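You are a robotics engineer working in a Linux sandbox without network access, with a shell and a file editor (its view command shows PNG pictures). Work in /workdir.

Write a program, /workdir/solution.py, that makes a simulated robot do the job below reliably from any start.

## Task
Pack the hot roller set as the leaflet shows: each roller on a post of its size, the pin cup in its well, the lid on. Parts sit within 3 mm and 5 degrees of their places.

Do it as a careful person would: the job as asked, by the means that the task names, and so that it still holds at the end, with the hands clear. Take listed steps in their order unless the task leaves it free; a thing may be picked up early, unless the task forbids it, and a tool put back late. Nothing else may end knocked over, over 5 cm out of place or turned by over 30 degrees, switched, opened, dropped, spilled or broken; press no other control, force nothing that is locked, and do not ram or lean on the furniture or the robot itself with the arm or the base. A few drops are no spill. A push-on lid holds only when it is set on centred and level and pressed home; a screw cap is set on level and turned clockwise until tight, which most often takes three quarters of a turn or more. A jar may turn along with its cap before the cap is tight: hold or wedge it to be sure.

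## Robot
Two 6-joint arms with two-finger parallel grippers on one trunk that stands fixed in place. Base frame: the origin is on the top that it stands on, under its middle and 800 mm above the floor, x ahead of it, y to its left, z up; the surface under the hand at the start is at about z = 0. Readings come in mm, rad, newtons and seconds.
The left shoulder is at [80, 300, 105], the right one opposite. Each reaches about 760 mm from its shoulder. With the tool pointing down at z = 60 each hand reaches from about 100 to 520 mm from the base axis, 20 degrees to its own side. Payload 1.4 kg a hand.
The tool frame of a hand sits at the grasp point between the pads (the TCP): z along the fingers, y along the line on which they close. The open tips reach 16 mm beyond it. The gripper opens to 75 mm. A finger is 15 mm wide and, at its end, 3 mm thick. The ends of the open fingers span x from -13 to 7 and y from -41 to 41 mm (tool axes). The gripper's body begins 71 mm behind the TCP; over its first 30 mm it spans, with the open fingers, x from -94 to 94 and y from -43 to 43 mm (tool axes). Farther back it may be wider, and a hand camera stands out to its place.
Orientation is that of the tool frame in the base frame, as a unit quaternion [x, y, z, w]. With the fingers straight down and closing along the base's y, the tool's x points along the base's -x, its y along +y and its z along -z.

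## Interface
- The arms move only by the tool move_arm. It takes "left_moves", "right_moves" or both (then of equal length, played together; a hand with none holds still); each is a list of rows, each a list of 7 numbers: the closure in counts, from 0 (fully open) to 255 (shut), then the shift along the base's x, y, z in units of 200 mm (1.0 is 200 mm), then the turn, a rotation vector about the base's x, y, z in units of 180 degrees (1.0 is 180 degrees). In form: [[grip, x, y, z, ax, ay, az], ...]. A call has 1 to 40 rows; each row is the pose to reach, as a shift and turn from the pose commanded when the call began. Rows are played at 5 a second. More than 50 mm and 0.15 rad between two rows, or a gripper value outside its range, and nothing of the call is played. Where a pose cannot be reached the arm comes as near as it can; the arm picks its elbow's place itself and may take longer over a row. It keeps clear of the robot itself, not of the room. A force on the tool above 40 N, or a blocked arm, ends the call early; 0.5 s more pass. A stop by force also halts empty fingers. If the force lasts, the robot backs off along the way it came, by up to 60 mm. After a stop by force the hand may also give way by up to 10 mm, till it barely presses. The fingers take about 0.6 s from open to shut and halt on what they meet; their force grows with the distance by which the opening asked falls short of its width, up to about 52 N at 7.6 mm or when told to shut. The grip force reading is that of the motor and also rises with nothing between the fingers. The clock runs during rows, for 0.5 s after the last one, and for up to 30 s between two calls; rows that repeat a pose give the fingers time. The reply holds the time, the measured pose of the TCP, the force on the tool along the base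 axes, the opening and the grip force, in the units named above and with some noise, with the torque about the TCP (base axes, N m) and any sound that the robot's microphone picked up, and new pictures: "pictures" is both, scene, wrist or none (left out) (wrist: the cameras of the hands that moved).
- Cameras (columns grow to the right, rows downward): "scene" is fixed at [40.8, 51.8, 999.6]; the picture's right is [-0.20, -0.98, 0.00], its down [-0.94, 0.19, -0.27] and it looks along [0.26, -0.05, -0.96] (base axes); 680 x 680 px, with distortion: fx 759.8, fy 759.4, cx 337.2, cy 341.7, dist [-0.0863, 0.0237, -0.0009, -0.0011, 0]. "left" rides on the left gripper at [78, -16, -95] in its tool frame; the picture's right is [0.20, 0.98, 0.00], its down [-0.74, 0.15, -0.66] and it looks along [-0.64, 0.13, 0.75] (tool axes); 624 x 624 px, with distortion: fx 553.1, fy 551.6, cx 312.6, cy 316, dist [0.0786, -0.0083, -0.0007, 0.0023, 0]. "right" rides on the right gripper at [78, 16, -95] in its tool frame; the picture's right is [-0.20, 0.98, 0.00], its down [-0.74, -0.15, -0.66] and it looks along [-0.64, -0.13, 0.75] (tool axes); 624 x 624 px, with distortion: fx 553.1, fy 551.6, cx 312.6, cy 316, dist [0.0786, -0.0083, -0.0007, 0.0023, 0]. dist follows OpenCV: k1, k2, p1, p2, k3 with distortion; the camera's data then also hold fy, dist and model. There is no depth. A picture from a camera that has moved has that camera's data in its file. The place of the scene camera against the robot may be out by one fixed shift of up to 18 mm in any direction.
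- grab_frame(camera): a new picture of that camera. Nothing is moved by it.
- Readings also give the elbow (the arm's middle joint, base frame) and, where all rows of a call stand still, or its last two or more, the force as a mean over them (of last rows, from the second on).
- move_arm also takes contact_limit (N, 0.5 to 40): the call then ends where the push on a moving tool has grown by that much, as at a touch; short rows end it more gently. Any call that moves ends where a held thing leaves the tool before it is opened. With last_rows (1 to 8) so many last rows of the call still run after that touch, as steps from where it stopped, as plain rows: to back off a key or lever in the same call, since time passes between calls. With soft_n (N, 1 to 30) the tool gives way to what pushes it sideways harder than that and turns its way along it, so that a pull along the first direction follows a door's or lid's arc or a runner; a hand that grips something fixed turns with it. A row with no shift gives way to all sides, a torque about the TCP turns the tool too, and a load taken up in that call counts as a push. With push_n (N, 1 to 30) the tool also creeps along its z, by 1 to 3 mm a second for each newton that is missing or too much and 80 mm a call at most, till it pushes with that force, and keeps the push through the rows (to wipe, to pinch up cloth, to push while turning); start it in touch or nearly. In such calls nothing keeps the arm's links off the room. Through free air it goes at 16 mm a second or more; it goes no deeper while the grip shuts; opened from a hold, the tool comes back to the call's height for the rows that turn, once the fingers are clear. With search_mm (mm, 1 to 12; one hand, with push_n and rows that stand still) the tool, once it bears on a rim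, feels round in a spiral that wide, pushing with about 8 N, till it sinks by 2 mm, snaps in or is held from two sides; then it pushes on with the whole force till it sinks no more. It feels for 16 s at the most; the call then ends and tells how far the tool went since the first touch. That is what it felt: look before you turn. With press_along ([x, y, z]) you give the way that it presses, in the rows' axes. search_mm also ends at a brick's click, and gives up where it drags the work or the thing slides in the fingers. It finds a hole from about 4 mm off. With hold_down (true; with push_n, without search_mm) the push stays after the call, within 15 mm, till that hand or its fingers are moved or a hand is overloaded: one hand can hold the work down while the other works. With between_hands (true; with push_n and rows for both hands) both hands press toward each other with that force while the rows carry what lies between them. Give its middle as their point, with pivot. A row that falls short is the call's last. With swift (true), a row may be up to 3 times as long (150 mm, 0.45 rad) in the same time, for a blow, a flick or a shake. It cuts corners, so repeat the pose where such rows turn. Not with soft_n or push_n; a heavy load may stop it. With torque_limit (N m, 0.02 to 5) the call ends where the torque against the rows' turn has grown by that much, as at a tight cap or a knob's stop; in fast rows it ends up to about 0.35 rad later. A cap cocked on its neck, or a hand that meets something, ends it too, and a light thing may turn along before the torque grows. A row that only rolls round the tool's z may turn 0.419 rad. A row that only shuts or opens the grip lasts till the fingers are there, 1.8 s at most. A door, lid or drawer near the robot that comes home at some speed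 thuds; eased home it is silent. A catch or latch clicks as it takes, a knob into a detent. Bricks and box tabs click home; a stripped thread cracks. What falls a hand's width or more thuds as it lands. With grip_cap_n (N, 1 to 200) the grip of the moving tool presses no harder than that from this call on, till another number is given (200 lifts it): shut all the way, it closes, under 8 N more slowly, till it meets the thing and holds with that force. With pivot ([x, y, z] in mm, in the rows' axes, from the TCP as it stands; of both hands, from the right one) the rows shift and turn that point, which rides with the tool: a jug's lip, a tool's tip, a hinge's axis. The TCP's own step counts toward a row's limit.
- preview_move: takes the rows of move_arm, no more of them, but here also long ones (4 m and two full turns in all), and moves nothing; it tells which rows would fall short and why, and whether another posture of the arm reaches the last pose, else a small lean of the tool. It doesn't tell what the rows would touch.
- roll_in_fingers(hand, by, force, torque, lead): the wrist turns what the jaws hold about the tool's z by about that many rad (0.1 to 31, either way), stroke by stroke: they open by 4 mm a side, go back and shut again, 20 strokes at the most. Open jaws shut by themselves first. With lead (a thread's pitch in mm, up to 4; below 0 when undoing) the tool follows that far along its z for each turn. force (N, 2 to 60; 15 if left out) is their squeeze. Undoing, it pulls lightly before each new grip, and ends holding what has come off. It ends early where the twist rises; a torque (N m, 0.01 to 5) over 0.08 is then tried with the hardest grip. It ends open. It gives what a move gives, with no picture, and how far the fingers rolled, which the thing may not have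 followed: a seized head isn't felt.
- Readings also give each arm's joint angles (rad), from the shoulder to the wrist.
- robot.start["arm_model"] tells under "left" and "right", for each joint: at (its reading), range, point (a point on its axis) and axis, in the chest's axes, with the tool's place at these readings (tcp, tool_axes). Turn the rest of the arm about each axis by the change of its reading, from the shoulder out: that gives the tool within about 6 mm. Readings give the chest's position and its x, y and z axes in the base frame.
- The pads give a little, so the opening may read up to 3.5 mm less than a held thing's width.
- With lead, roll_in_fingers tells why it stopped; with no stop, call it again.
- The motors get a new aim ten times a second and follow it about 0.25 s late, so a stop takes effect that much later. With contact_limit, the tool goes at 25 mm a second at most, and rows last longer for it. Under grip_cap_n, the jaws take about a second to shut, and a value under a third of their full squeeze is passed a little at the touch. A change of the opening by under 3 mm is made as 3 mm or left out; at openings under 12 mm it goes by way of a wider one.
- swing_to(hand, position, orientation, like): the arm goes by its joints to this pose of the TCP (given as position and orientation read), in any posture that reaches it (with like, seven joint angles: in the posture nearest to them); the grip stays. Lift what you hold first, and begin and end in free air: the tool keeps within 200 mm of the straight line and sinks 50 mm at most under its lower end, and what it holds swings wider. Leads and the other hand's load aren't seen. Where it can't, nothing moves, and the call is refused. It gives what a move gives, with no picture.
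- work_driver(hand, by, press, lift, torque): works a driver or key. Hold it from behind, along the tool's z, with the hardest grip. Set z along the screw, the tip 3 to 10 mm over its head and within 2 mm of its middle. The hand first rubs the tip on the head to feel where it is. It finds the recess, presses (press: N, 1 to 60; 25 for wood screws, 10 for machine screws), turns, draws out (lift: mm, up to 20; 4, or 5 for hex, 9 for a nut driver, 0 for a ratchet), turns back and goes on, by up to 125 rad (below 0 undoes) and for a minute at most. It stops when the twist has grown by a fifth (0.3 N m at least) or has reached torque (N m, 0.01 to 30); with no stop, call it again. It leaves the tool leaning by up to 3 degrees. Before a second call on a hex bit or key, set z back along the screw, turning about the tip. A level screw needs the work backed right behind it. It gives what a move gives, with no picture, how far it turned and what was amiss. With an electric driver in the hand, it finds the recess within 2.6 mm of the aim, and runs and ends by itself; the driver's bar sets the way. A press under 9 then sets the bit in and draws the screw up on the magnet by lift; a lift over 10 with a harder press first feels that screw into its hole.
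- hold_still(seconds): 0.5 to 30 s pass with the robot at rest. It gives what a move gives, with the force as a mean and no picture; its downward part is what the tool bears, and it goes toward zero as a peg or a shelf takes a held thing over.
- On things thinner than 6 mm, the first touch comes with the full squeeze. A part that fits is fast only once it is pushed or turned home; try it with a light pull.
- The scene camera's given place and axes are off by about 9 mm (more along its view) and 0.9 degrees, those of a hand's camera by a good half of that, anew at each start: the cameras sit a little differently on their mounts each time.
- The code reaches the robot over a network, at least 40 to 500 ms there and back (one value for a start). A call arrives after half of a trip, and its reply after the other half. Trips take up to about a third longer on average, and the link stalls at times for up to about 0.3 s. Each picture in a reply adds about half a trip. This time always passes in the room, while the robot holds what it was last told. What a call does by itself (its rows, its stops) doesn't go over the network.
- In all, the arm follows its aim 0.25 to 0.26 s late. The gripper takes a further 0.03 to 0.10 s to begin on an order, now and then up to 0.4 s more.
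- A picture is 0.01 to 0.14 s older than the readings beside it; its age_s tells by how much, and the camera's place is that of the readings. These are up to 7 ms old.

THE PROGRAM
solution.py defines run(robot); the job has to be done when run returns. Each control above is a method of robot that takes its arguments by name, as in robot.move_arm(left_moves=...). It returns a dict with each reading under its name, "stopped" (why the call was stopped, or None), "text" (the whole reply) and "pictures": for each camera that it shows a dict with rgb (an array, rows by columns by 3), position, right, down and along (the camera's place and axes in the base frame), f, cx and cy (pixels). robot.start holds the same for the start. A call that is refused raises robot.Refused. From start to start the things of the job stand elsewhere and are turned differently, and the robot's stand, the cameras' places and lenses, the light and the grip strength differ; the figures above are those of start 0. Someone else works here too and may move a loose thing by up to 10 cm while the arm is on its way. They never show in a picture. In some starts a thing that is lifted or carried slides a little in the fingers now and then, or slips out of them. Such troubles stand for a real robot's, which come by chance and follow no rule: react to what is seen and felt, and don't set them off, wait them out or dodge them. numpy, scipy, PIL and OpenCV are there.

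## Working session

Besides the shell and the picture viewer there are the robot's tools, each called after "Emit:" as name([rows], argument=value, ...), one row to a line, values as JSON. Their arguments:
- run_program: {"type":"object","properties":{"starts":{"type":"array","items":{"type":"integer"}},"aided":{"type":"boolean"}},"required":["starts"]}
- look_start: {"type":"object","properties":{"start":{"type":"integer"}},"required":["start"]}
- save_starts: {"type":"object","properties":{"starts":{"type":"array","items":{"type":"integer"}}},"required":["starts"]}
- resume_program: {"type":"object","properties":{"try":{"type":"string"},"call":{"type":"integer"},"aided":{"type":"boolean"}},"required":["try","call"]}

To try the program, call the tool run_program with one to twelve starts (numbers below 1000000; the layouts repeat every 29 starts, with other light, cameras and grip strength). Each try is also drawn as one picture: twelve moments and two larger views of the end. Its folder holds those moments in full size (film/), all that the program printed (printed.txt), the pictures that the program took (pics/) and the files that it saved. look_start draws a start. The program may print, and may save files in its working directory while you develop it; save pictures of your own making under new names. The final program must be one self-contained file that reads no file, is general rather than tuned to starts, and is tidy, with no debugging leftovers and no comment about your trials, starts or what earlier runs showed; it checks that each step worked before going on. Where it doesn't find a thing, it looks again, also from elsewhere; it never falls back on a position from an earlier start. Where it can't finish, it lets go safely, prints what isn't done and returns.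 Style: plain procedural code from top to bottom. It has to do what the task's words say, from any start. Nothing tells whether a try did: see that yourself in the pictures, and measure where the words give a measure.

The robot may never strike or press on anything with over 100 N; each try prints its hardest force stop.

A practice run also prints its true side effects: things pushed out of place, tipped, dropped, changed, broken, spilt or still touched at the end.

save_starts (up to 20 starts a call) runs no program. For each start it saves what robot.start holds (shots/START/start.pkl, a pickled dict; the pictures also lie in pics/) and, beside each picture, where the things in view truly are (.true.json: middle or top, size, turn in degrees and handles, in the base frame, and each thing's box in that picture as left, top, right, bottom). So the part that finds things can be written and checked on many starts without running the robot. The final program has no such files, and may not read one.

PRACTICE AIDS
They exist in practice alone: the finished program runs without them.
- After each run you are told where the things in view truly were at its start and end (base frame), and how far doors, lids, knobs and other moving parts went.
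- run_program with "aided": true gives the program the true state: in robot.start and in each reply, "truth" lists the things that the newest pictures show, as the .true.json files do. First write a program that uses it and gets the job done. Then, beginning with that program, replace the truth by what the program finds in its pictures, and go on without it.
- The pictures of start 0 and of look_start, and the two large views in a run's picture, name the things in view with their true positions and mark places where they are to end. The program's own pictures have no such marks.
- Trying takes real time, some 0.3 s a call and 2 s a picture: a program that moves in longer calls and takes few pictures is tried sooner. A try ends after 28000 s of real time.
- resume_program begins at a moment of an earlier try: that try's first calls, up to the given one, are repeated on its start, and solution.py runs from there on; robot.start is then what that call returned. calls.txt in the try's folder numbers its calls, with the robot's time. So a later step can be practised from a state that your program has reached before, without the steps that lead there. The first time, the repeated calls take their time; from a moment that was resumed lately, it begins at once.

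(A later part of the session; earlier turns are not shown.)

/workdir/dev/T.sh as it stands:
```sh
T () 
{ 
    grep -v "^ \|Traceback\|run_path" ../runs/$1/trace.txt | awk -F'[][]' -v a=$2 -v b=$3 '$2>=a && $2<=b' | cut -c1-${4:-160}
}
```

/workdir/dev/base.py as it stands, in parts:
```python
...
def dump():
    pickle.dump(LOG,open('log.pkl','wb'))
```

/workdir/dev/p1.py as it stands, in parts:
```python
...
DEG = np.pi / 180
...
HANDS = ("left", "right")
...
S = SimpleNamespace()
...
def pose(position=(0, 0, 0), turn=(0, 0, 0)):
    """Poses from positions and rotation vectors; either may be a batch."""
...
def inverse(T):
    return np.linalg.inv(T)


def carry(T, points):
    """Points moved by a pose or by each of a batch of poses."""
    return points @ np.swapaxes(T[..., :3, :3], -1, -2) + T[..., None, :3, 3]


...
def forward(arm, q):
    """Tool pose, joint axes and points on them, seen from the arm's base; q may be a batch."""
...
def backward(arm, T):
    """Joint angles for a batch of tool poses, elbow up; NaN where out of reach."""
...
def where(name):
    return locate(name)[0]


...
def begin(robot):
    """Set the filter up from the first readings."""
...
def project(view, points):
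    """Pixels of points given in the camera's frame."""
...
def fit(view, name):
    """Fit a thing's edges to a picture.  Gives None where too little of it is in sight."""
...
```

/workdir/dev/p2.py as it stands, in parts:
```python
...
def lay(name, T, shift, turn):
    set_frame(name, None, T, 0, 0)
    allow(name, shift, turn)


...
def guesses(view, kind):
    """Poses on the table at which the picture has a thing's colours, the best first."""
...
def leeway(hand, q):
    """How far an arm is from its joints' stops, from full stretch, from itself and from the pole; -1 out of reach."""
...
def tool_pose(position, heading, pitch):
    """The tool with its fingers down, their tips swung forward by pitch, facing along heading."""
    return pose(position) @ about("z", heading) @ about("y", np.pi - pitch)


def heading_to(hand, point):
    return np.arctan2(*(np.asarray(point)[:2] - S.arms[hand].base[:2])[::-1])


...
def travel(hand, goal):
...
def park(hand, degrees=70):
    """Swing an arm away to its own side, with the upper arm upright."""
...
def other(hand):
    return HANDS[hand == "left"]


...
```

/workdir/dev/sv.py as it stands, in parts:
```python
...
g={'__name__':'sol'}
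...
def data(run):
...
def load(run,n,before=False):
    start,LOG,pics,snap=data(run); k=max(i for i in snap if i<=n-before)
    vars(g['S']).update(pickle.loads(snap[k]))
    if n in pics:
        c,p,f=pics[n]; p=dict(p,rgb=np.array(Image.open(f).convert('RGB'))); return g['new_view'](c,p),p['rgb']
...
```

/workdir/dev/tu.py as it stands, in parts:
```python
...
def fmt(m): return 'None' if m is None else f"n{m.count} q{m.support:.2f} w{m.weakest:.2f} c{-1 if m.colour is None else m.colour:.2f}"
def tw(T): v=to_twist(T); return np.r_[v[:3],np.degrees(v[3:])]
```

Emit:
run_program(starts=[68,69,70,71,72,73,74,75])

```text
start 68: the program ran to its end; ended at 512 s after 226 calls; force stops 0; side effects: none; picture: runs/020_start68/film.png
truly, at the start (base frame, mm): roller case middle [303.0, 50.0, 52.0], turned -90.0 degrees; large hair roller middle [223.0, 240.0, 36.0], turned -90.0 degrees; large hair roller middle [303.0, 380.0, 36.0], turned -90.0 degrees; large hair roller middle [383.0, 310.0, 36.0], turned -90.0 degrees; medium hair roller middle [223.0, 310.0, 36.0], turned -90.0 degrees; medium hair roller middle [303.0, 240.0, 36.0], turned -90.0 degrees; medium hair roller middle [383.0, 380.0, 36.0], turned -90.0 degrees; small hair roller middle [223.0, 380.0, 36.0], turned -90.0 degrees; small hair roller middle [383.0, 240.0, 36.0], turned -90.0 degrees; small hair roller middle [303.0, 310.0, 36.0], turned -90.0 degrees; pin cup middle [52.0, 133.0, 20.0], turned -172.0 degrees; clear roller lid middle [303.0, -215.0, 58.0], turned -180.0 degrees; grey work mat middle [303.0, 50.0, 3.0], turned -90.0 degrees; roller leaflet middle [567.0, 50.0, 133.0], turned -90.0 degrees; first bench drawer middle [108.0, 397.0, -127.0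], slid to 0.0 (shut 0.0, open 340.0); second bench drawer middle [108.0, -108.0, -127.0], slid to 0.0 (shut 0.0, open 340.0)
truly, at the end (base frame, mm): roller case middle [303.0, 50.0, 52.0], turned -90.0 degrees; large hair roller middle [347.0, 135.0, 80.0], turned -141.0 degrees; large hair roller middle [347.0, 79.0, 80.0], turned -149.0 degrees; large hair roller middle [347.0, 25.0, 80.0], turned -131.0 degrees; medium hair roller middle [299.0, 135.0, 80.0], turned -50.0 degrees; medium hair roller middle [299.0, 80.0, 80.0], turned -101.0 degrees; medium hair roller middle [299.0, 25.0, 80.0], turned -121.0 degrees; small hair roller middle [256.0, 135.0, 80.0], turned -91.0 degrees; small hair roller middle [257.0, 80.0, 80.0], turned -91.0 degrees; small hair roller middle [257.0, 25.0, 80.0], turned 179.0 degrees; pin cup middle [303.0, -33.0, 69.0], turned 90.0 degrees; clear roller lid middle [303.0, 51.0, 94.0], turned -90.0 degrees; polish lid middle [230.0, -590.0, 15.0], turned -90.0 degrees; polish tin middle [230.0, -590.0, 8.0], turned -90.0 degrees; polish dauber middle [220.0, -680.0, 37.0], turned -90.0 degrees; shoe brush middle [325.0, -650.0, 20.0], turned -85.0 degrees
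truly, parts that move: first bench drawer slides from 0 (shut) to 340 (open) mm: 0 at the start, 0 to 0 on the way, 0 at the end; second bench drawer slides from 0 (shut) to 340 (open) mm: 0 at the start, 0 to 0 on the way, 0 at the end
The set is packed.
calls 226 pics 59 packed 11 setbacks 0

start 69: the program ran to its end; ended at 547 s after 227 calls; force stops 0; side effects: none; picture: runs/020_start69/film.png
truly, at the start (base frame, mm): roller case middle [303.0, -150.0, 52.0], turned -90.0 degrees; large hair roller middle [223.0, 40.0, 36.0], turned -90.0 degrees; large hair roller middle [303.0, 180.0, 36.0], turned -90.0 degrees; large hair roller middle [383.0, 110.0, 36.0], turned -90.0 degrees; medium hair roller middle [114.0, -37.0, 31.0], turned -152.0 degrees; medium hair roller middle [303.0, 40.0, 36.0], turned -90.0 degrees; medium hair roller middle [383.0, 180.0, 36.0], turned -90.0 degrees; small hair roller middle [223.0, 180.0, 36.0], turned -90.0 degrees; small hair roller middle [383.0, 40.0, 36.0], turned -90.0 degrees; small hair roller middle [303.0, 110.0, 36.0], turned -90.0 degrees; pin cup middle [181.0, -80.0, 25.0], turned -180.0 degrees; clear roller lid middle [303.0, -415.0, 58.0], turned -180.0 degrees; grey work mat middle [303.0, -150.0, 3.0], turned -90.0 degrees; roller leaflet middle [567.0, -150.0, 133.0], turned -90.0 degrees; second bench drawer middle [108.0, -308.0, -127.0], slid to 0.0 (shut 0.0, open 340.0); first bench drawer middle [108.0, 197.0, -127.0], slid to 0.0 (shut 0.0, open 340.0)
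truly, at the end (base frame, mm): roller case middle [303.0, -150.0, 52.0], turned -90.0 degrees; large hair roller middle [347.0, -120.0, 80.0], turned -140.0 degrees; large hair roller middle [347.0, -175.0, 80.0], turned -137.0 degrees; large hair roller middle [347.0, -64.0, 80.0], turned -110.0 degrees; medium hair roller middle [299.0, -175.0, 80.0], turned 130.0 degrees; medium hair roller middle [299.0, -120.0, 80.0], turned -115.0 degrees; medium hair roller middle [299.0, -65.0, 80.0], turned -101.0 degrees; small hair roller middle [257.0, -175.0, 80.0], turned -140.0 degrees; small hair roller middle [257.0, -120.0, 80.0], turned -97.0 degrees; small hair roller middle [257.0, -65.0, 80.0], turned -60.0 degrees; pin cup middle [303.0, -234.0, 69.0], turned 90.0 degrees; clear roller lid middle [303.0, -150.0, 94.0], turned -90.0 degrees; polish lid middle [230.0, -790.0, 15.0], turned -90.0 degrees; polish tin middle [230.0, -790.0, 8.0], turned -90.0 degrees; polish dauber middle [220.0, -880.0, 37.0], turned -90.0 degrees; shoe brush middle [325.0, -850.0, 20.0], turned -85.0 degrees
truly, parts that move: second bench drawer slides from 0 (shut) to 340 (open) mm: 0 at the start, 0 to 0 on the way, 0 at the end; first bench drawer slides from 0 (shut) to 340 (open) mm: 0 at the start, 0 to 0 on the way, 0 at the end
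The set is packed.
calls 227 pics 58 packed 11 setbacks 0

start 70: the program ran to its end; ended at 482 s after 221 calls; force stops 0; side effects: none; picture: runs/020_start70/film.png
truly, at the start (base frame, mm): roller case middle [303.0, -150.0, 52.0], turned -90.0 degrees; large hair roller middle [223.0, 40.0, 36.0], turned -90.0 degrees; large hair roller middle [303.0, 180.0, 36.0], turned -90.0 degrees; large hair roller middle [383.0, 110.0, 36.0], turned -90.0 degrees; medium hair roller middle [70.0, -90.0, 31.0], turned 125.0 degrees; medium hair roller middle [303.0, 40.0, 36.0], turned -90.0 degrees; medium hair roller middle [383.0, 180.0, 36.0], turned -90.0 degrees; small hair roller middle [223.0, 180.0, 36.0], turned -90.0 degrees; small hair roller middle [383.0, 40.0, 36.0], turned -90.0 degrees; small hair roller middle [303.0, 110.0, 36.0], turned -90.0 degrees; pin cup middle [181.0, -80.0, 25.0], turned -180.0 degrees; clear roller lid middle [303.0, -415.0, 58.0], turned -180.0 degrees; grey work mat middle [303.0, -150.0, 3.0], turned -90.0 degrees; roller leaflet middle [567.0, -150.0, 133.0], turned -90.0 degrees; second bench drawer middle [108.0, -308.0, -127.0], slid to 0.0 (shut 0.0, open 340.0)
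truly, at the end (base frame, mm): roller case middle [303.0, -150.0, 52.0], turned -90.0 degrees; large hair roller middle [347.0, -120.0, 80.0], turned -100.0 degrees; large hair roller middle [347.0, -65.0, 80.0], turned -110.0 degrees; large hair roller middle [347.0, -175.0, 80.0], turned -120.0 degrees; medium hair roller middle [299.0, -175.0, 80.0], turned 75.0 degrees; medium hair roller middle [299.0, -120.0, 80.0], turned -110.0 degrees; medium hair roller middle [299.0, -65.0, 80.0], turned -100.0 degrees; small hair roller middle [257.0, -175.0, 80.0], turned -153.0 degrees; small hair roller middle [257.0, -120.0, 80.0], turned -108.0 degrees; small hair roller middle [257.0, -65.0, 80.0], turned -60.0 degrees; pin cup middle [303.0, -233.0, 69.0], turned 90.0 degrees; clear roller lid middle [304.0, -149.0, 94.0], turned -90.0 degrees; polish lid middle [230.0, -790.0, 15.0], turned -90.0 degrees; polish tin middle [230.0, -790.0, 8.0], turned -90.0 degrees; polish dauber middle [220.0, -880.0, 37.0], turned -90.0 degrees; shoe brush middle [325.0, -850.0, 20.0], turned -85.0 degrees
truly, parts that move: second bench drawer slides from 0 (shut) to 340 (open) mm: 0 at the start, 0 to 0 on the way, 0 at the end
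The set is packed.
calls 221 pics 58 packed 11 setbacks 0

start 71: the program ran to its end; ended at 482 s after 212 calls; force stops 0; side effects: none; picture: runs/020_start71/film.png
truly, at the start (base frame, mm): roller case middle [303.0, 0.0, 52.0], turned -90.0 degrees; large hair roller middle [223.0, 190.0, 36.0], turned -90.0 degrees; large hair roller middle [303.0, 330.0, 36.0], turned -90.0 degrees; large hair roller middle [383.0, 260.0, 36.0], turned -90.0 degrees; medium hair roller middle [223.0, 260.0, 36.0], turned -90.0 degrees; medium hair roller middle [303.0, 190.0, 36.0], turned -90.0 degrees; medium hair roller middle [383.0, 330.0, 36.0], turned -90.0 degrees; small hair roller middle [223.0, 330.0, 36.0], turned -90.0 degrees; small hair roller middle [383.0, 190.0, 36.0], turned -90.0 degrees; small hair roller middle [303.0, 260.0, 36.0], turned -90.0 degrees; pin cup middle [181.0, 70.0, 25.0], turned -180.0 degrees; clear roller lid middle [303.0, -265.0, 58.0], turned -180.0 degrees; grey work mat middle [303.0, 0.0, 3.0], turned -90.0 degrees; roller leaflet middle [567.0, 0.0, 133.0], turned -90.0 degrees
truly, at the end (base frame, mm): roller case middle [303.0, 0.0, 52.0], turned -90.0 degrees; large hair roller middle [347.0, 85.0, 80.0], turned -110.0 degrees; large hair roller middle [347.0, -25.0, 80.0], turned -150.0 degrees; large hair roller middle [346.0, 30.0, 80.0], turned -119.0 degrees; medium hair roller middle [299.0, 85.0, 80.0], turned -140.0 degrees; medium hair roller middle [298.0, -25.0, 80.0], turned -90.0 degrees; medium hair roller middle [299.0, 30.0, 80.0], turned -121.0 degrees; small hair roller middle [257.0, 85.0, 80.0], turned 130.0 degrees; small hair roller middle [257.0, -25.0, 80.0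], turned -160.0 degrees; small hair roller middle [257.0, 30.0, 80.0], turned -168.0 degrees; pin cup middle [303.0, -83.0, 69.0], turned 90.0 degrees; clear roller lid middle [303.0, 1.0, 94.0], turned -90.0 degrees; polish lid middle [230.0, -640.0, 15.0], turned -90.0 degrees; polish tin middle [230.0, -640.0, 8.0], turned -90.0 degrees; polish dauber middle [220.0, -730.0, 37.0], turned -90.0 degrees; shoe brush middle [325.0, -700.0, 20.0], turned -85.0 degrees
The set is packed.
calls 212 pics 57 packed 11 setbacks 0

start 72: the program ran to its end; ended at 875 s after 325 calls; force stops 0; side effects: none; picture: runs/020_start72/film.png
truly, at the start (base frame, mm): roller case middle [303.0, -150.0, 52.0], turned -90.0 degrees; large hair roller middle [223.0, 40.0, 36.0], turned -90.0 degrees; large hair roller middle [303.0, 180.0, 36.0], turned -90.0 degrees; large hair roller middle [383.0, 110.0, 36.0], turned -90.0 degrees; medium hair roller middle [223.0, 110.0, 36.0], turned -90.0 degrees; medium hair roller middle [303.0, 40.0, 36.0], turned -90.0 degrees; medium hair roller middle [383.0, 180.0, 36.0], turned -90.0 degrees; small hair roller middle [223.0, 180.0, 36.0], turned -90.0 degrees; small hair roller middle [383.0, 40.0, 36.0], turned -90.0 degrees; small hair roller middle [303.0, 110.0, 36.0], turned -90.0 degrees; pin cup middle [95.0, -37.0, 20.0], turned -162.0 degrees; clear roller lid middle [303.0, -415.0, 58.0], turned -180.0 degrees; grey work mat middle [303.0, -150.0, 3.0], turned -90.0 degrees; roller leaflet middle [567.0, -150.0, 133.0], turned -90.0 degrees; second bench drawer middle [108.0, -308.0, -127.0], slid to 0.0 (shut 0.0, open 340.0)
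truly, at the end (base frame, mm): roller case middle [303.0, -150.0, 52.0], turned -90.0 degrees; large hair roller middle [347.0, -120.0, 80.0], turned -130.0 degrees; large hair roller middle [347.0, -65.0, 80.0], turned -110.0 degrees; large hair roller middle [347.0, -175.0, 80.0], turned -120.0 degrees; medium hair roller middle [299.0, -120.0, 80.0], turned -160.0 degrees; medium hair roller middle [299.0, -175.0, 80.0], turned -138.0 degrees; medium hair roller middle [299.0, -65.0, 80.0], turned -90.0 degrees; small hair roller middle [257.0, -175.0, 80.0], turned -161.0 degrees; small hair roller middle [257.0, -120.0, 80.0], turned -100.0 degrees; small hair roller middle [257.0, -65.0, 80.0], turned -60.0 degrees; pin cup middle [304.0, -233.0, 69.0], turned 90.0 degrees; clear roller lid middle [304.0, -149.0, 94.0], turned -90.0 degrees; polish lid middle [230.0, -790.0, 15.0], turned -90.0 degrees; polish tin middle [230.0, -790.0, 8.0], turned -90.0 degrees; polish dauber middle [220.0, -880.0, 37.0], turned -90.0 degrees; shoe brush middle [325.0, -850.0, 20.0], turned -85.0 degrees
truly, parts that move: second bench drawer slides from 0 (shut) to 340 (open) mm: 0 at the start, 0 to 0 on the way, 0 at the end; first bench drawer slides from 0 (shut) to 340 (open) mm: 0 at the start, 0 to 0 on the way, 0 at the end
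Setback: the lid is not to be found
Setback: out of reach
The set is packed.
calls 325 pics 85 packed 11 setbacks 2

start 73: the program ran to its end; ended at 554 s after 229 calls; force stops 0; side effects: none; picture: runs/020_start73/film.png
truly, at the start (base frame, mm): roller case middle [303.0, -150.0, 52.0], turned -90.0 degrees; large hair roller middle [223.0, 40.0, 36.0], turned -90.0 degrees; large hair roller middle [303.0, 180.0, 36.0], turned -90.0 degrees; large hair roller middle [383.0, 110.0, 36.0], turned -90.0 degrees; medium hair roller middle [112.0, 67.0, 31.0], turned 166.0 degrees; medium hair roller middle [303.0, 40.0, 36.0], turned -90.0 degrees; medium hair roller middle [383.0, 180.0, 36.0], turned -90.0 degrees; small hair roller middle [223.0, 180.0, 36.0], turned -90.0 degrees; small hair roller middle [383.0, 40.0, 36.0], turned -90.0 degrees; small hair roller middle [303.0, 110.0, 36.0], turned -90.0 degrees; pin cup middle [117.0, -59.0, 23.0], turned 123.0 degrees; clear roller lid middle [303.0, -415.0, 58.0], turned 180.0 degrees; grey work mat middle [303.0, -150.0, 3.0], turned -90.0 degrees; roller leaflet middle [567.0, -150.0, 133.0], turned -90.0 degrees; blue shorts middle [271.0, 675.0, -71.0], its own corners (two of the hem, then the upper outer ends) [[262.0, 623.0, -103.0], [379.0, 628.0, -103.0], [393.0, 736.0, -101.0], [244.0, 763.0, -101.0]], the middle of its top edge [349.0, 691.0, -103.0], 18% lying open
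truly, at the end (base frame, mm): roller case middle [303.0, -150.0, 52.0], turned -90.0 degrees; large hair roller middle [347.0, -120.0, 80.0], turned -130.0 degrees; large hair roller middle [347.0, -64.0, 80.0], turned -110.0 degrees; large hair roller middle [347.0, -175.0, 80.0], turned -117.0 degrees; medium hair roller middle [299.0, -120.0, 80.0], turned 106.0 degrees; medium hair roller middle [299.0, -175.0, 80.0], turned -111.0 degrees; medium hair roller middle [299.0, -65.0, 80.0], turned -100.0 degrees; small hair roller middle [257.0, -175.0, 80.0], turned -159.0 degrees; small hair roller middle [257.0, -120.0, 80.0], turned -109.0 degrees; small hair roller middle [257.0, -65.0, 80.0], turned -60.0 degrees; pin cup middle [303.0, -233.0, 69.0], turned 90.0 degrees; clear roller lid middle [304.0, -150.0, 94.0], turned -90.0 degrees; green t-shirt middle [-48.0, 588.0, 48.0], its own corners (two of the hem, then the upper outer ends) [[-44.0, 472.0, 19.0], [-68.0, 603.0, 7.0], [77.0, 496.0, 8.0], [-110.0, 515.0, 7.0]], the middle of its top edge [-19.0, 717.0, 10.0], 13% lying open; polish lid middle [230.0, -790.0, 15.0], turned -90.0 degrees; polish tin middle [230.0, -790.0, 8.0], turned -90.0 degrees; blue shorts middle [271.0, 675.0, -71.0], its own corners (two of the hem, then the upper outer ends) [[262.0, 623.0, -103.0], [379.0, 628.0, -103.0], [393.0, 736.0, -101.0], [244.0, 763.0, -101.0]], the middle of its top edge [349.0, 691.0, -103.0], 18% lying open
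The set is packed.
calls 229 pics 60 packed 11 setbacks 0

start 74: the program ran to its end; ended at 574 s after 240 calls; force stops 0; side effects: none; picture: runs/020_start74/film.png
truly, at the start (base frame, mm): roller case middle [303.0, -50.0, 52.0], turned -90.0 degrees; large hair roller middle [223.0, 140.0, 36.0], turned -90.0 degrees; large hair roller middle [303.0, 280.0, 36.0], turned -90.0 degrees; large hair roller middle [383.0, 210.0, 36.0], turned -90.0 degrees; medium hair roller middle [72.0, 50.0, 31.0], turned 132.0 degrees; medium hair roller middle [303.0, 140.0, 36.0], turned -90.0 degrees; medium hair roller middle [383.0, 280.0, 36.0], turned -90.0 degrees; small hair roller middle [223.0, 280.0, 36.0], turned -90.0 degrees; small hair roller middle [383.0, 140.0, 36.0], turned -90.0 degrees; small hair roller middle [303.0, 210.0, 36.0], turned -90.0 degrees; pin cup middle [181.0, 20.0, 25.0], turned -180.0 degrees; clear roller lid middle [303.0, -315.0, 58.0], turned -180.0 degrees; grey work mat middle [303.0, -50.0, 3.0], turned -90.0 degrees; roller leaflet middle [567.0, -50.0, 133.0], turned -90.0 degrees; laced boot middle [531.0, -697.0, 118.0], turned 0.0 degrees
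truly, at the end (base frame, mm): roller case middle [303.0, -50.0, 52.0], turned -90.0 degrees; large hair roller middle [347.0, -75.0, 80.0], turned -150.0 degrees; large hair roller middle [347.0, -20.0, 80.0], turned -139.0 degrees; large hair roller middle [348.0, 35.0, 80.0], turned -110.0 degrees; medium hair roller middle [299.0, -75.0, 80.0], turned 63.0 degrees; medium hair roller middle [299.0, 36.0, 80.0], turned -79.0 degrees; medium hair roller middle [299.0, -20.0, 80.0], turned -100.0 degrees; small hair roller middle [257.0, 35.0, 80.0], turned 140.0 degrees; small hair roller middle [257.0, -75.0, 80.0], turned -149.0 degrees; small hair roller middle [257.0, -20.0, 80.0], turned -159.0 degrees; pin cup middle [303.0, -133.0, 69.0], turned 91.0 degrees; clear roller lid middle [303.0, -49.0, 94.0], turned -90.0 degrees; polish lid middle [230.0, -690.0, 15.0], turned -90.0 degrees; polish tin middle [230.0, -690.0, 8.0], turned -90.0 degrees; polish dauber middle [220.0, -780.0, 37.0], turned -90.0 degrees; shoe brush middle [325.0, -750.0, 20.0], turned -85.0 degrees
The set is packed.
calls 240 pics 59 packed 11 setbacks 0

start 75: the program ran to its end; ended at 589 s after 257 calls; force stops 0; side effects: none; picture: runs/020_start75/film.png
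truly, at the start (base frame, mm): roller case middle [303.0, -150.0, 52.0], turned -90.0 degrees; large hair roller middle [223.0, 40.0, 36.0], turned -90.0 degrees; large hair roller middle [303.0, 180.0, 36.0], turned -90.0 degrees; large hair roller middle [383.0, 110.0, 36.0], turned -90.0 degrees; medium hair roller middle [223.0, 110.0, 36.0], turned -90.0 degrees; medium hair roller middle [303.0, 40.0, 36.0], turned -90.0 degrees; medium hair roller middle [383.0, 180.0, 36.0], turned -90.0 degrees; small hair roller middle [223.0, 180.0, 36.0], turned -90.0 degrees; small hair roller middle [383.0, 40.0, 36.0], turned -90.0 degrees; small hair roller middle [303.0, 110.0, 36.0], turned -90.0 degrees; pin cup middle [90.0, -35.0, 20.0], turned 26.0 degrees; clear roller lid middle [303.0, -415.0, 58.0], turned -180.0 degrees; grey work mat middle [303.0, -150.0, 3.0], turned -90.0 degrees; roller leaflet middle [567.0, -150.0, 133.0], turned -90.0 degrees; second bench drawer middle [108.0, -308.0, -127.0], slid to 0.0 (shut 0.0, open 340.0); first bench drawer middle [108.0, 197.0, -127.0], slid to 0.0 (shut 0.0, open 340.0)
truly, at the end (base frame, mm): roller case middle [303.0, -150.0, 52.0], turned -90.0 degrees; large hair roller middle [347.0, -120.0, 80.0], turned -131.0 degrees; large hair roller middle [347.0, -65.0, 80.0], turned -124.0 degrees; large hair roller middle [347.0, -176.0, 80.0], turned -120.0 degrees; medium hair roller middle [299.0, -120.0, 80.0], turned -141.0 degrees; medium hair roller middle [299.0, -175.0, 80.0], turned -132.0 degrees; medium hair roller middle [299.0, -65.0, 80.0], turned -101.0 degrees; small hair roller middle [257.0, -175.0, 80.0], turned -140.0 degrees; small hair roller middle [257.0, -65.0, 80.0],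 turned -20.0 degrees; small hair roller middle [257.0, -120.0, 80.0], turned -166.0 degrees; pin cup middle [304.0, -233.0, 69.0], turned -90.0 degrees; clear roller lid middle [304.0, -150.0, 94.0], turned -90.0 degrees; green t-shirt middle [-48.0, 588.0, 48.0], its own corners (two of the hem, then the upper outer ends) [[-44.0, 472.0, 19.0], [-68.0, 603.0, 7.0], [77.0, 496.0, 8.0], [-110.0, 515.0, 7.0]], the middle of its top edge [-19.0, 717.0, 10.0], 13% lying open; polish lid middle [230.0, -790.0, 15.0], turned -90.0 degrees; polish tin middle [230.0, -790.0, 8.0], turned -90.0 degrees; polish dauber middle [220.0, -880.0, 37.0], turned -90.0 degrees
truly, parts that move: second bench drawer slides from 0 (shut) to 340 (open) mm: 0 at the start, 0 to 0 on the way, 0 at the end; first bench drawer slides from 0 (shut) to 340 (open) mm: 0 at the start, 0 to 0 on the way, 0 at the end
Setback: out of reach
Setback: out of reach
The set is packed.
calls 257 pics 64 packed 11 setbacks 2
```

```bash
cd /workdir/dev; export OMP_NUM_THREADS=1 OPENBLAS_NUM_THREADS=1; . ./T.sh; grep -h "follow cup.* case " ../runs/020_*/trace.txt | cut -c1-120; grep -h "follow lid.* case " ../runs/020_*/trace.txt | cut -c1-120; echo; grep -h -B5 -A3 "SETBACK in.*out of reach" ../runs/020_start7[25]/trace.txt | cut -c1-200; echo; T 020_start72 0 110 150 | grep -v "^\S* travel"
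```

```text
[195] follow cup True cp:102/.71/.63/.9 case [ -0.7 -83.4  44.7  -0.2   1.    0.2]
[201] follow cup True cp:104/.64/.49/.9 case [  0.3 -83.1  42.8   1.5  -0.   -0.2]
[190] follow cup True cp:109/.72/.66/1.0 case [  0.3 -83.7  43.8  -0.3   0.1   0.1]
[185] follow cup True cp:109/.68/.50/.9 case [ -0.6 -82.8  42.9   1.4   0.4  -0.1]
[298] follow cup True cp:109/.76/.70/.9 case [  0.  -83.1  44.8   0.3   0.9  -0.2]
[203] follow cup True cp:106/.74/.69/.9 case [ -0.3 -83.3  44.3   0.3  -0.2  -0.1]
[213] follow cup True cp:103/.70/.67/.9 case [  0.1 -82.8  44.2  -0.1   0.4   0.5]
[224] follow cup True cp:107/.72/.65/.9 case [  0.4 -82.6  43.8   0.5   0.2  -0.3]
[224] follow lid True ld:107/.85/.83/.9 case [ 0.1  1.  35.1  0.1 -0.2 90.1]
[225] follow lid True ld:118/.81/.75/.9 case [  0.5   0.3  35.7   0.1  -0.2 -90. ]
[219] follow lid True ld:121/.79/.75/.9 case [  1.2   1.1  35.6   0.3  -0.3 -89.8]
[210] follow lid True ld:122/.78/.73/.8 case [ 0.2  0.6 35.6 -0.3 -0.1 90.1]
[323] follow lid True ld:122/.79/.77/.9 case [ 1.   0.6 35.8 -0.3 -0.1 90. ]
[227] follow lid True ld:108/.80/.73/1.0 case [ 0.9  0.6 35.4 -0.1 -0.2 90.1]
[238] follow lid True ld:115/.78/.76/1.0 case [  0.3   0.7  35.7   0.   -0.1 -90. ]
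[255] follow lid True ld:122/.80/.75/1.0 case [ 1.1 -0.5 36.  -0.3 -0.4 90.1]

[271] travel right [ 96.  -37.1  73. ] err [ 0.9  0.  -0.2  0.2 -0.2 -0.1] F[-0.4 -1.8 -0.8] w50.9 t775.5
[272] look right ok mt BAD 
[272] follow cup True cp:143/.76/.72/1.0 None [ 95.3 -37.3  -0.1   0.6   0.7 107.7]
[272]   settle err [ 1.2  0.4  4.9  0.3 -0.4  0.3] sag [ 0.1 -0.3 -0.   0.1 -0.1  0. ] F[-0.4 -1.8 -0.8] w50.9 t775.5
[273] TEXT right hand out of reach, approached as far as the arm can: row 3 (row 3: the arm would meet the robot's body; short by 4.0 mm and 0.0 rad)
[273] SETBACK in glide out of reach
[274] RECOVERED
[274] plan cup [ 95.3 -37.3  -0.1] right cost 2.1 gap 9 pitch 15 None
[275] travel right [ 95.7 -37.3  72.9] err [-1.5 -1.2 -1.7 -0.   0.5  0.2] F[ 0.1  1.2 -0.2] w50.9 t781.3
--
[194] travel right [ 89.6 -33.9  73. ] err [ 0.7  0.4 -0.2  0.2 -0.   0.5] F[ 0.3 -3.4 -0.9] w51.8 t475.5
[195] look right ok mt BAD 
[195] follow cup True cp:125/.80/.77/1.0 None [ 89.8 -33.7  -0.1   0.2  -0.  115.8]
[195]   settle err [ 0.6  0.1  4.2 -0.  -0.2 -0.1] sag [-0.  -0.1  0.  -0.1 -0.1 -0.1] F[ 0.3 -3.4 -0.9] w51.8 t475.5
[196] TEXT right hand out of reach, approached as far as the arm can: row 1 (row 1: the arm would meet the robot's body; short by 4.0 mm and 0.0 rad)
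[196] SETBACK in glide out of reach
[197] RECOVERED
[197] plan cup [ 89.8 -33.7  -0.1] right cost 2.2 gap 9 pitch 15 None
[198] travel right [ 89.9 -33.8  72.9] err [-0.4 -1.4 -2.1 -0.2  0.5 -0.4] F[0.4 0.7 0.5] w51.8 t480.7
[199] look right ok mt BAD 
[199] follow cup True cp:126/.80/.79/1.0 None [ 90.2 -33.5  -0.5   0.6  -0.1 115.9]
[199]   settle err [ 0.3 -1.7  3.1 -0.7 -0.5  0.3] sag [-0.1 -0.3 -0.2  0.  -0.1  0. ] F[0.4 0.7 0.5] w51.8 t480.7
[200] TEXT right hand out of reach, approached as far as the arm can: row 3 (row 3: the arm would meet the robot's body; short by 4.0 mm and 0.0 rad)
[200] SETBACK in glide out of reach
[201] RECOVERED
[201] plan cup [ 90.2 -33.5  -0.5] right cost 5.1 gap 9 pitch 30 None
[202] travel right [ 90.4 -33.7  72.5] err [-0.6 -0.7 -1.4 -0.3  0.1  0.1] F[-0.4  1.3 -0.4] w51.8 t486.3

[3] stock left camera missing ce l1 l2 l3 m1 m2 m3 s1 s2 s3 cp ld False packed 0
[5] find left camera ce[309,-143,5]
[5] follow mat False mt:251/.37/.30/-1.0 None [ 308.9 -143.4    5.    -0.     0.     2. ]
[5] stock left camera missing l1 l2 l3 m1 m2 m3 s1 s2 s3 cp ld False packed 0
[7] look left ok ce BAD 
[9] look left ok ce BAD 
[11] look left ok ce BAD 
[15] look right ok ce BAD 
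[17] look right ok ce BAD 
[19] look right ok ce BAD 
[21] find right camera l1[222,41,5] l2[382,110,5] m1[302,41,5] s1[382,40,5] s2[302,110,5] cp[93,-36,0]
[21] stock right camera missing l3 m2 m3 s3 ld True packed 0
[23] find right camera l3[301,181,5] m2[221,111,5] s3[222,181,5]
[23] stock right camera missing m3 ld True packed 0
[28] follow medium roller 1 False m1:146/.49/.43/.5 None [301.5  40.9   5.    0.1  -0.1  -0. ]
[28] stock left camera missing m1 m3 ld True packed 0
[33] find right camera m1[381,180,5]
[33] stock right camera missing m3 ld True packed 0
[36] stock right camera missing m3 ld True packed 0
[38] find right camera m3[301,42,5]
[38] stock right camera missing ld True packed 0
[40] stock right camera missing ld True packed 0
[43] stock left camera missing ld True packed 0
[46] stock left camera missing ld True packed 0
[48] stock left camera missing ld True packed 0
[50] stock left camera missing ld True packed 0
[55] stock right camera missing ld True packed 0
[57] stock right camera missing ld True packed 0
[61] stock left camera missing ld True packed 0
[66] stock right camera missing ld True packed 0
[71] stock left camera missing ld True packed 0
[73] stock left camera missing ld True packed 0
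[77] stock right camera missing ld True packed 0
[80] stock right camera missing ld True packed 0
[82] stock right camera missing ld True packed 0
[86] stock right camera missing ld True packed 0
[91] stock left camera missing ld True packed 0
[95] stock left camera missing ld True packed 0
[100] stock right camera missing ld True packed 0
[103] look scene ok ce mt l1 l2 l3 m1 m2 m3 s1 s2 s3 cp BAD 
[103] stock scene camera missing ld True packed 0
[103] SETBACK in get_bearings the lid is not to be found
[103] RECOVERED
[105] stock right camera missing ld True packed 0
[107] stock right camera missing ld True packed 0
```

```bash
cd /workdir/dev; export OMP_NUM_THREADS=1 OPENBLAS_NUM_THREADS=1; . ./T.sh; for s in 68 70 74; do sed -n '/== take cup/,/== seat cup/p' ../runs/020_start$s/trace.txt | grep -v look | cut -c1-125; done; T 020_start72 103 140 150 | grep "find\|plan large"; cat > m1.py <<'E'
from sv import *
G=g['SimpleNamespace'](**g); S=G.S
run='020_start72'; start,LOG,pics,snap=data(run)
for n in pics:
    if n>125: break
    v,rgb=load(run,n)
    if 'case' not in S.frames: continue
    h=G.carry(G.inverse(G.where(v.camera)),np.array([[301,-415,105.]]))[0]; uv=G.project(v,h)
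    if h[2]>0 and (uv>0).all() and (uv<624).all(): print(n,v.camera,uv.round(),'lid' in S.frames)
E
python3 m1.py
```

```text
[184] == take cup None [None, 'cup']
[186] travel right [295.2 -38.8 116.4] err [-0.4  1.3 -0.2 -0.1  0.3 -0. ] F[ 1.2  1.3 -0.1] w33.6 t438.7
[187] follow cup True cp:98/.70/.69/.9 right [ 4.8 -0.1 30.8 -9.6  0.1  0.1]
[188]   glide  [296.1 -38.7  97. ] err [-0.4 -0.6 -1.7  0.1  0.3 -0. ] F[ 1.6  1.3 -1. ] w33.6 t441.0
[189] follow cup True cp:107/.66/.64/.9 right [  5.   -0.6  31.8 -10.4   0.1  -0.3]
[190]   settle err [-0.   0.5  0.2  0.1  0.6  0.7] sag [ 0.  -0.4 -0.  -0.   0.1 -0. ] F[ 0.3 -0.3 -0.7] w33.6 t442.9
[191]   DIP [ 0.1  0.7  2.6  0.4  0.  -0.1] F[3.3 2.  0.1] w33.6 t445.4
[192]   glide PRESS [295.8 -38.1  79.1] err [ 0.   0.2  1.8 -0.4  0.1  0.2] F[-0.2 -1.1  2.8] w33.6 t446.6
[193] grip (40.6,) F[ 0.1 -0.2 -0.7] w40.6 t447.9
[195] follow cup True cp:102/.71/.63/.9 case [ -0.7 -83.4  44.7  -0.2   1.    0.2]
[195] == seat cup True [None, None]
[181] == take cup None [None, 'cup']
[182] travel right [ 304.2 -239.7  119.7] err [ 0.1 -1.   1.1 -0.  -0.1 -0.1] F[1.  0.  0.5] w33.6 t408.4
[183] follow cup True cp:109/.70/.64/1.0 right [ 3.  -0.3 34.8 -5.1 -0.2 -0.2]
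[184]   glide  [ 302.6 -239.7  100.9] err [ 0.1 -0.5 -1.2 -0.   0.1  0.1] F[ 0.4  0.2 -1.1] w33.6 t410.5
[185] follow cup True cp:109/.71/.63/1.0 right [ 3.2 -0.3 34.8 -5.3 -0.3 -0.2]
[185]   settle err [-0.6  0.3  0.6  0.1  0.3  0. ] sag [ 0.1 -0.1 -0.1 -0.1 -0.   0.1] F[ 0.4  0.2 -1.1] w33.6 t410.5
[186]   DIP [ 0.4  0.5  2.5  0.2 -0.2  0. ] F[3.5 0.  1.6] w33.6 t413.4
[187]   glide PRESS [ 303.3 -239.6   82.1] err [ 0.4  0.4  2.  -0.2 -0.2  0. ] F[-1.7  0.2  3. ] w33.6 t414.6
[188] grip (40.6,) F[-1.9  0.5 -0.2] w40.6 t415.8
[190] follow cup True cp:109/.72/.66/1.0 case [  0.3 -83.7  43.8  -0.3   0.1   0.1]
[190] == seat cup True [None, None]
[201] == take cup None [None, 'cup']
[202] travel right [ 301.  -135.2  118.3] err [-0.5  2.3  1.5 -0.2 -0.2 -0.4] F[ 0.7  0.  -0.1] w33.5 t500.8
[203] follow cup True cp:102/.60/.58/.9 right [ 4.1 -0.3 32.6 -7.2 -0.  -0.3]
[204]   glide  [ 300.  -134.4   98.4] err [-0.3 -0.1 -0.3 -0.3  0.3  0.2] F[1.9 0.6 0.5] w33.5 t503.2
[205] follow cup True cp:107/.66/.61/.8 right [ 3.7 -0.3 33.1 -5.3 -0.2 -0.6]
[208]   settle err [ 0.  -0.4 -0.4  0.8 -1.1  0.2] sag [-0.1 -0.2  0.2 -0.2 -0.  -0.2] F[-2.3 -1.3 -1.4] w33.5 t507.5
[209]   DIP [ 0.5  1.3  0.4  0.3 -0.1  0.3] F[-0.7 -1.   1.2] w33.5 t509.7
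[210]   glide PRESS [ 300.7 -134.1   80. ] err [ 0.8  1.4  2.4 -0.4 -0.2 -0.3] F[2.8 1.  4.9] w33.5 t510.9
[211] grip (40.6,) F[-0.6  0.1 -0.4] w40.6 t512.1
[213] follow cup True cp:103/.70/.67/.9 case [  0.1 -82.8  44.2  -0.1   0.4   0.5]
[213] == seat cup True [None, None]
[120] find right camera ld[303,-415,5]
[120] plan large roller 1 [223.   40.3   5.2] right cost 0.4 gap 9 pitch 10 None
[120] plan large roller 2 [382.7 109.4   5.1] right cost 2.0 gap 9 pitch 25 None
[120] plan large roller 3 [302.6 180.2   4.8] left cost 2.1 gap 9 pitch 20 None
[138] plan large roller 1 [222.7  40.2   5.2] right cost 0.8 gap 9 pitch 10 None
[138] plan large roller 2 [382.3 109.4   4.5] right cost 2.4 gap 9 pitch 25 None
7 left camera [ 48. 399.] False
9 left camera [262. 293.] False
36 right camera [390. 306.] False
40 right camera [354. 555.] False
46 left camera [186. 511.] False
77 right camera [ 79. 195.] False
103 scene camera [492. 216.] False
120 right camera [381. 318.] True
```

```bash
cd /workdir/dev; export OMP_NUM_THREADS=1 OPENBLAS_NUM_THREADS=1; cat > m2.py <<'E'
from sv import *
G=g['SimpleNamespace'](**g); S=G.S
run='020_start72'
for n in (36,120):
    v,rgb=load(run,n,True); S.frames.pop('lid',None)
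    for T in G.guesses(v,'lid'):
        G.lay('lid',T,3,7*G.DEG); m=G.fit(v,'lid'); print(n,G.tw(T),G.fmt(m),m and G.tw(G.where(v.camera)@m.pose)); del S.frames['lid']
    G.lay('lid',G.pose((301,-415,5)),3,3*G.DEG); m=G.fit(v,'lid'); print(n,'true',G.fmt(m))
E
python3 m2.py; python3 sv.py 020_start72:36 120 28 33
```

```text
36 [ 292. -436.    5.    0.    0.    0.] n230 q0.42 w0.39 c0.84 [ 300.28 -434.28    2.39    2.08   -0.25   -0.12]
36 [ 272. -448.    5.    0.    0.  152.] n222 q0.22 w0.21 c0.82 [ 293.04 -432.79    6.94   -0.97   -0.52  166.57]
36 [ 292. -456.    5.    0.    0.   24.] n195 q0.38 w0.27 c0.84 [ 298.97 -438.22   -1.44    1.41   -0.31    0.09]
36 [ 252. -440.    5.    0.    0.   16.] n178 q0.23 w0.20 c0.77 [ 244.5  -434.86    1.91    0.04    0.7    -0.91]
36 [ 216. -444.    5.    0.    0.   40.] n234 q0.15 w0.15 c0.66 [ 214.17 -434.46    4.11    0.68   -0.35   36.87]
36 [ 256. -460.    5.    0.    0.    0.] n181 q0.32 w0.32 c0.78 [ 241.56 -467.32   -1.71    0.7     1.33   -1.49]
36 true n190 q0.77 w0.72 c0.36
120 [ 300. -420.    5.    0.    0.    0.] n177 q0.80 w0.77 c0.56 [ 301.43 -414.55    4.57    0.07    0.12    0.13]
120 [ 232. -472.    5.    0.    0.    8.] n185 q0.18 w0.17 c0.74 [ 221.81 -474.6     4.23    0.32    0.16    3.71]
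120 [ 256. -468.    5.    0.    0.   16.] n127 q0.14 w0.13 c0.62 [ 270.47 -465.78    7.26   -0.18   -0.3    33.55]
120 [ 320. -292.    5.    0.    0.    0.] n148 q0.44 w0.43 c0.53 [ 313.76 -291.52    2.37    0.3    -0.02    0.16]
120 [ 200. -448.    5.    0.    0.   88.] n146 q0.42 w0.40 c0.80 [ 198.24 -448.03    5.46    0.02    0.5    90.22]
120 [ 204. -376.    5.    0.    0.   88.] n185 q0.37 w0.35 c0.69 [ 199.03 -374.29    5.02    0.08   -0.56   90.08]
120 true n177 q0.76 w0.69 c0.55
```

View /tmp/a.png

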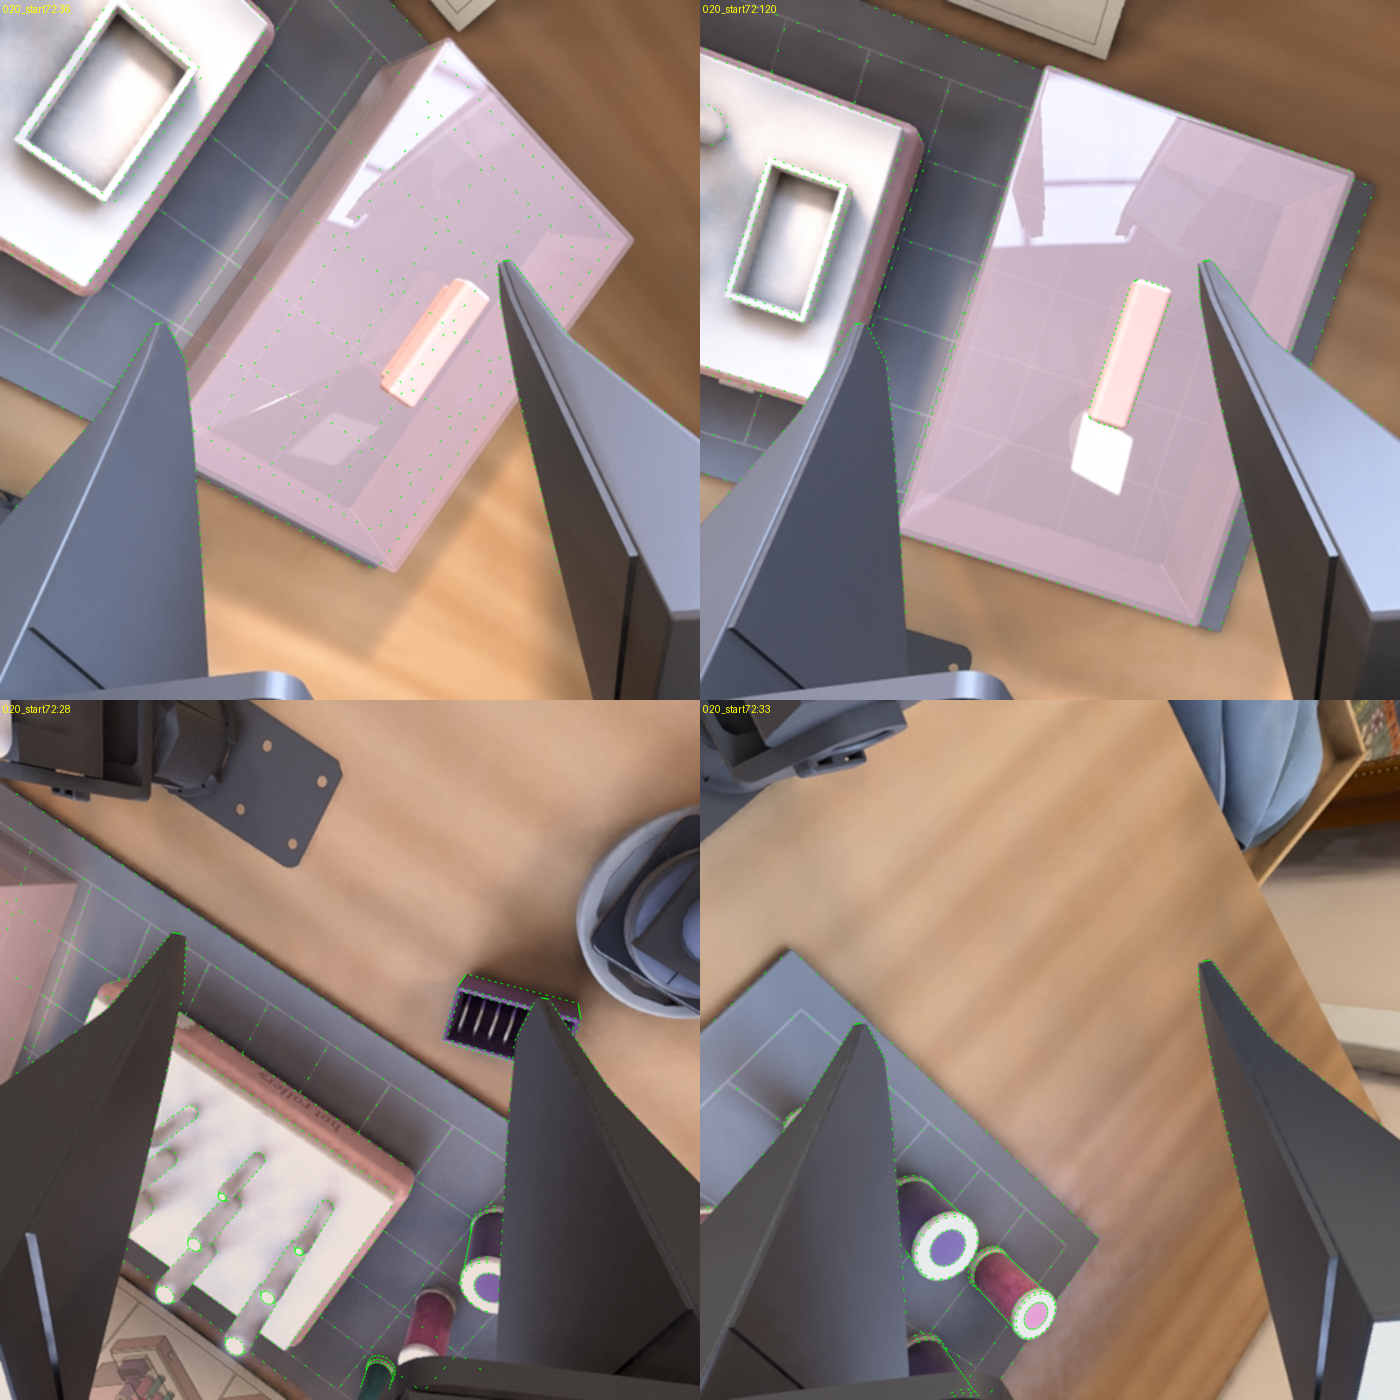

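```bash
cd /workdir/dev; export OMP_NUM_THREADS=1 OPENBLAS_NUM_THREADS=1; grep -l "preview_move" *.py ../runs/*/solution.py | head -20; grep -l self.pkl *.py; grep -h "cpu" ../runs/020_*/trace.txt | cut -c1-40; f=$(grep -l "preview_move(" ../runs/*/solution.py | tail -1); echo $f; grep -n -B22 -A14 "preview_move(" $f | cut -c1-200 | tail -60
```

```text
e1.py
hook.py
x1.py
../runs/003_start0/solution.py
../runs/008_start0/solution.py
../runs/009_start0/solution.py
../runs/009_start2/solution.py
../runs/009_start4/solution.py
../runs/010_start0/solution.py
../runs/010_start10/solution.py
../runs/010_start27/solution.py
../runs/010_start4/solution.py
../runs/011_start10/solution.py
../runs/011_start3/solution.py
../runs/011_start40/solution.py
../runs/011_start41/solution.py
../runs/012_start10/solution.py
../runs/012_start3/solution.py
../runs/012_start40/solution.py
../runs/014_start32/solution.py
[226] packed 11 cpu 46 {'case': [298.8, 
[227] packed 11 cpu 45 {'case': [315.5, 
[221] packed 11 cpu 46 {'case': [303.3, 
[212] packed 11 cpu 44 {'case': [302.5, 
[325] packed 11 cpu 78 {'case': [304.9, 
[229] packed 11 cpu 45 {'case': [292.2, 
[240] packed 11 cpu 45 {'case': [299.3, 
[257] packed 11 cpu 53 {'case': [303.7, 
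../runs/008_start0/solution.py
1275-    begin(robot)
1276-    for hand in HANDS:
1277-        view = new_view(hand, robot.start["pictures"][hand])
1278-        match = fit(view, hand)
1279-        if is_true(hand, match):
1280-            correct(view.camera, hand, match)
1281-    take_stock(new_view("scene", robot.start["pictures"]["scene"]))
1282-    survey()
1283-    for name in THINGS[2:]:
1284-        pack(kind_of(name))
1285-    survey()
1286-
1287-def run(robot):
1288-    import re, pickle
1289-    begin(robot)
1290-    take_stock(new_view("scene", robot.start["pictures"]["scene"]))
1291-    # self-clearance map
1292-    arm = S.arms["left"]; out = []
1293-    park("right")
1294-    first = forward(arm, arm.aim)[0]
1295-    def preview(Ts):
1296-        rows = np.c_[np.zeros(len(Ts)), (Ts[:, :3, 3] - first[:3, 3]) / 200, Rotation.from_matrix(Ts[:, :3, :3] @ first[:3, :3].T).as_rotvec() / np.pi]
1297:        r = robot.preview_move(left_moves=rows.tolist()); out.append((Ts, r['text']))
1298-    def line_in(heading, z, pitch, roll):
1299-        rs = np.arange(330, 50, -8.0)
1300-        preview(np.array([tool_pose((r * np.cos(heading), r * np.sin(heading), z), heading, pitch) @ about('z', roll) for r in rs]))
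1301-    if robot.start['left_position'][2] < 1e9:
1302-        for pitch in (-40, -20, -10, 0, 10, 20, 30, 45, 60):
1303-            for z in (20, 55, 100, 150, 210):
1304-                for roll in (0, 50, -100):
1305-                    line_in(0, z, pitch * DEG, roll * DEG)
1306-        for heading in (-45, -80, -100, -115):
1307-            for z in (20, 55, 150):
1308-                for pitch in (0, 20):
1309-                    line_in(heading * DEG, z, pitch * DEG, 0)
1310-    pickle.dump(out, open('preview.pkl', 'wb'))
1311-    # settle trials
```

```bash
cd /workdir/dev; cat > x5.py <<'E'

def run(robot):
    import pickle
    begin(robot)
    out = []
    rng = np.random.default_rng(1)
    for hand in HANDS:
        arm = S.arms[hand]; s = np.sign(arm.base[1])
        park(other(hand))
        p = np.array([200, s * 70, 190.0]); travel(hand, tool_pose(p, heading_to(hand, p), 10 * DEG))
        first = pose(arm.base) @ forward(arm, arm.aim)[0]
        n = 0
        while n < 220:
            z, pitch, yaw, around = rng.uniform((15, -35, -100, -40), (230, 60, 100, 110))
            if rng.random() < .6: z = rng.uniform(15, 90); pitch = rng.uniform(-15, 35)
            Ts = []
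            for r in np.arange(215, 35, -5.0):
                p = np.array([r * np.cos(around * DEG) - 10, s * r * np.sin(around * DEG), z])
                T = tool_pose(p, heading_to(hand, p) + yaw * DEG, pitch * DEG)
                q = backward(arm, pose(-arm.base) @ T)
                if leeway(hand, q) > 0.03: Ts.append(T)
                elif Ts: break
            if len(Ts) < 12: continue
            Ts = np.array(Ts); n += 1
            rows = np.c_[np.full(len(Ts), 80), (Ts[:, :3, 3] - first[:3, 3]) / 200, Rotation.from_matrix(Ts[:, :3, :3] @ first[:3, :3].T).as_rotvec() / np.pi]
            try: out.append((hand, Ts, robot.preview_move(**{hand + '_moves': rows.tolist()})['text']))
            except robot.Refused as e: out.append((hand, Ts, 'REFUSED ' + str(e)))
    pickle.dump((out, {h: S.arms[h] for h in HANDS}), open('preview.pkl', 'wb'))
E
cat p1.py p2.py p3.py x5.py > ../solution.py; cat p1.py p2.py p3.py > /workdir/dev/good_020.py
```

```text
(no output)
```

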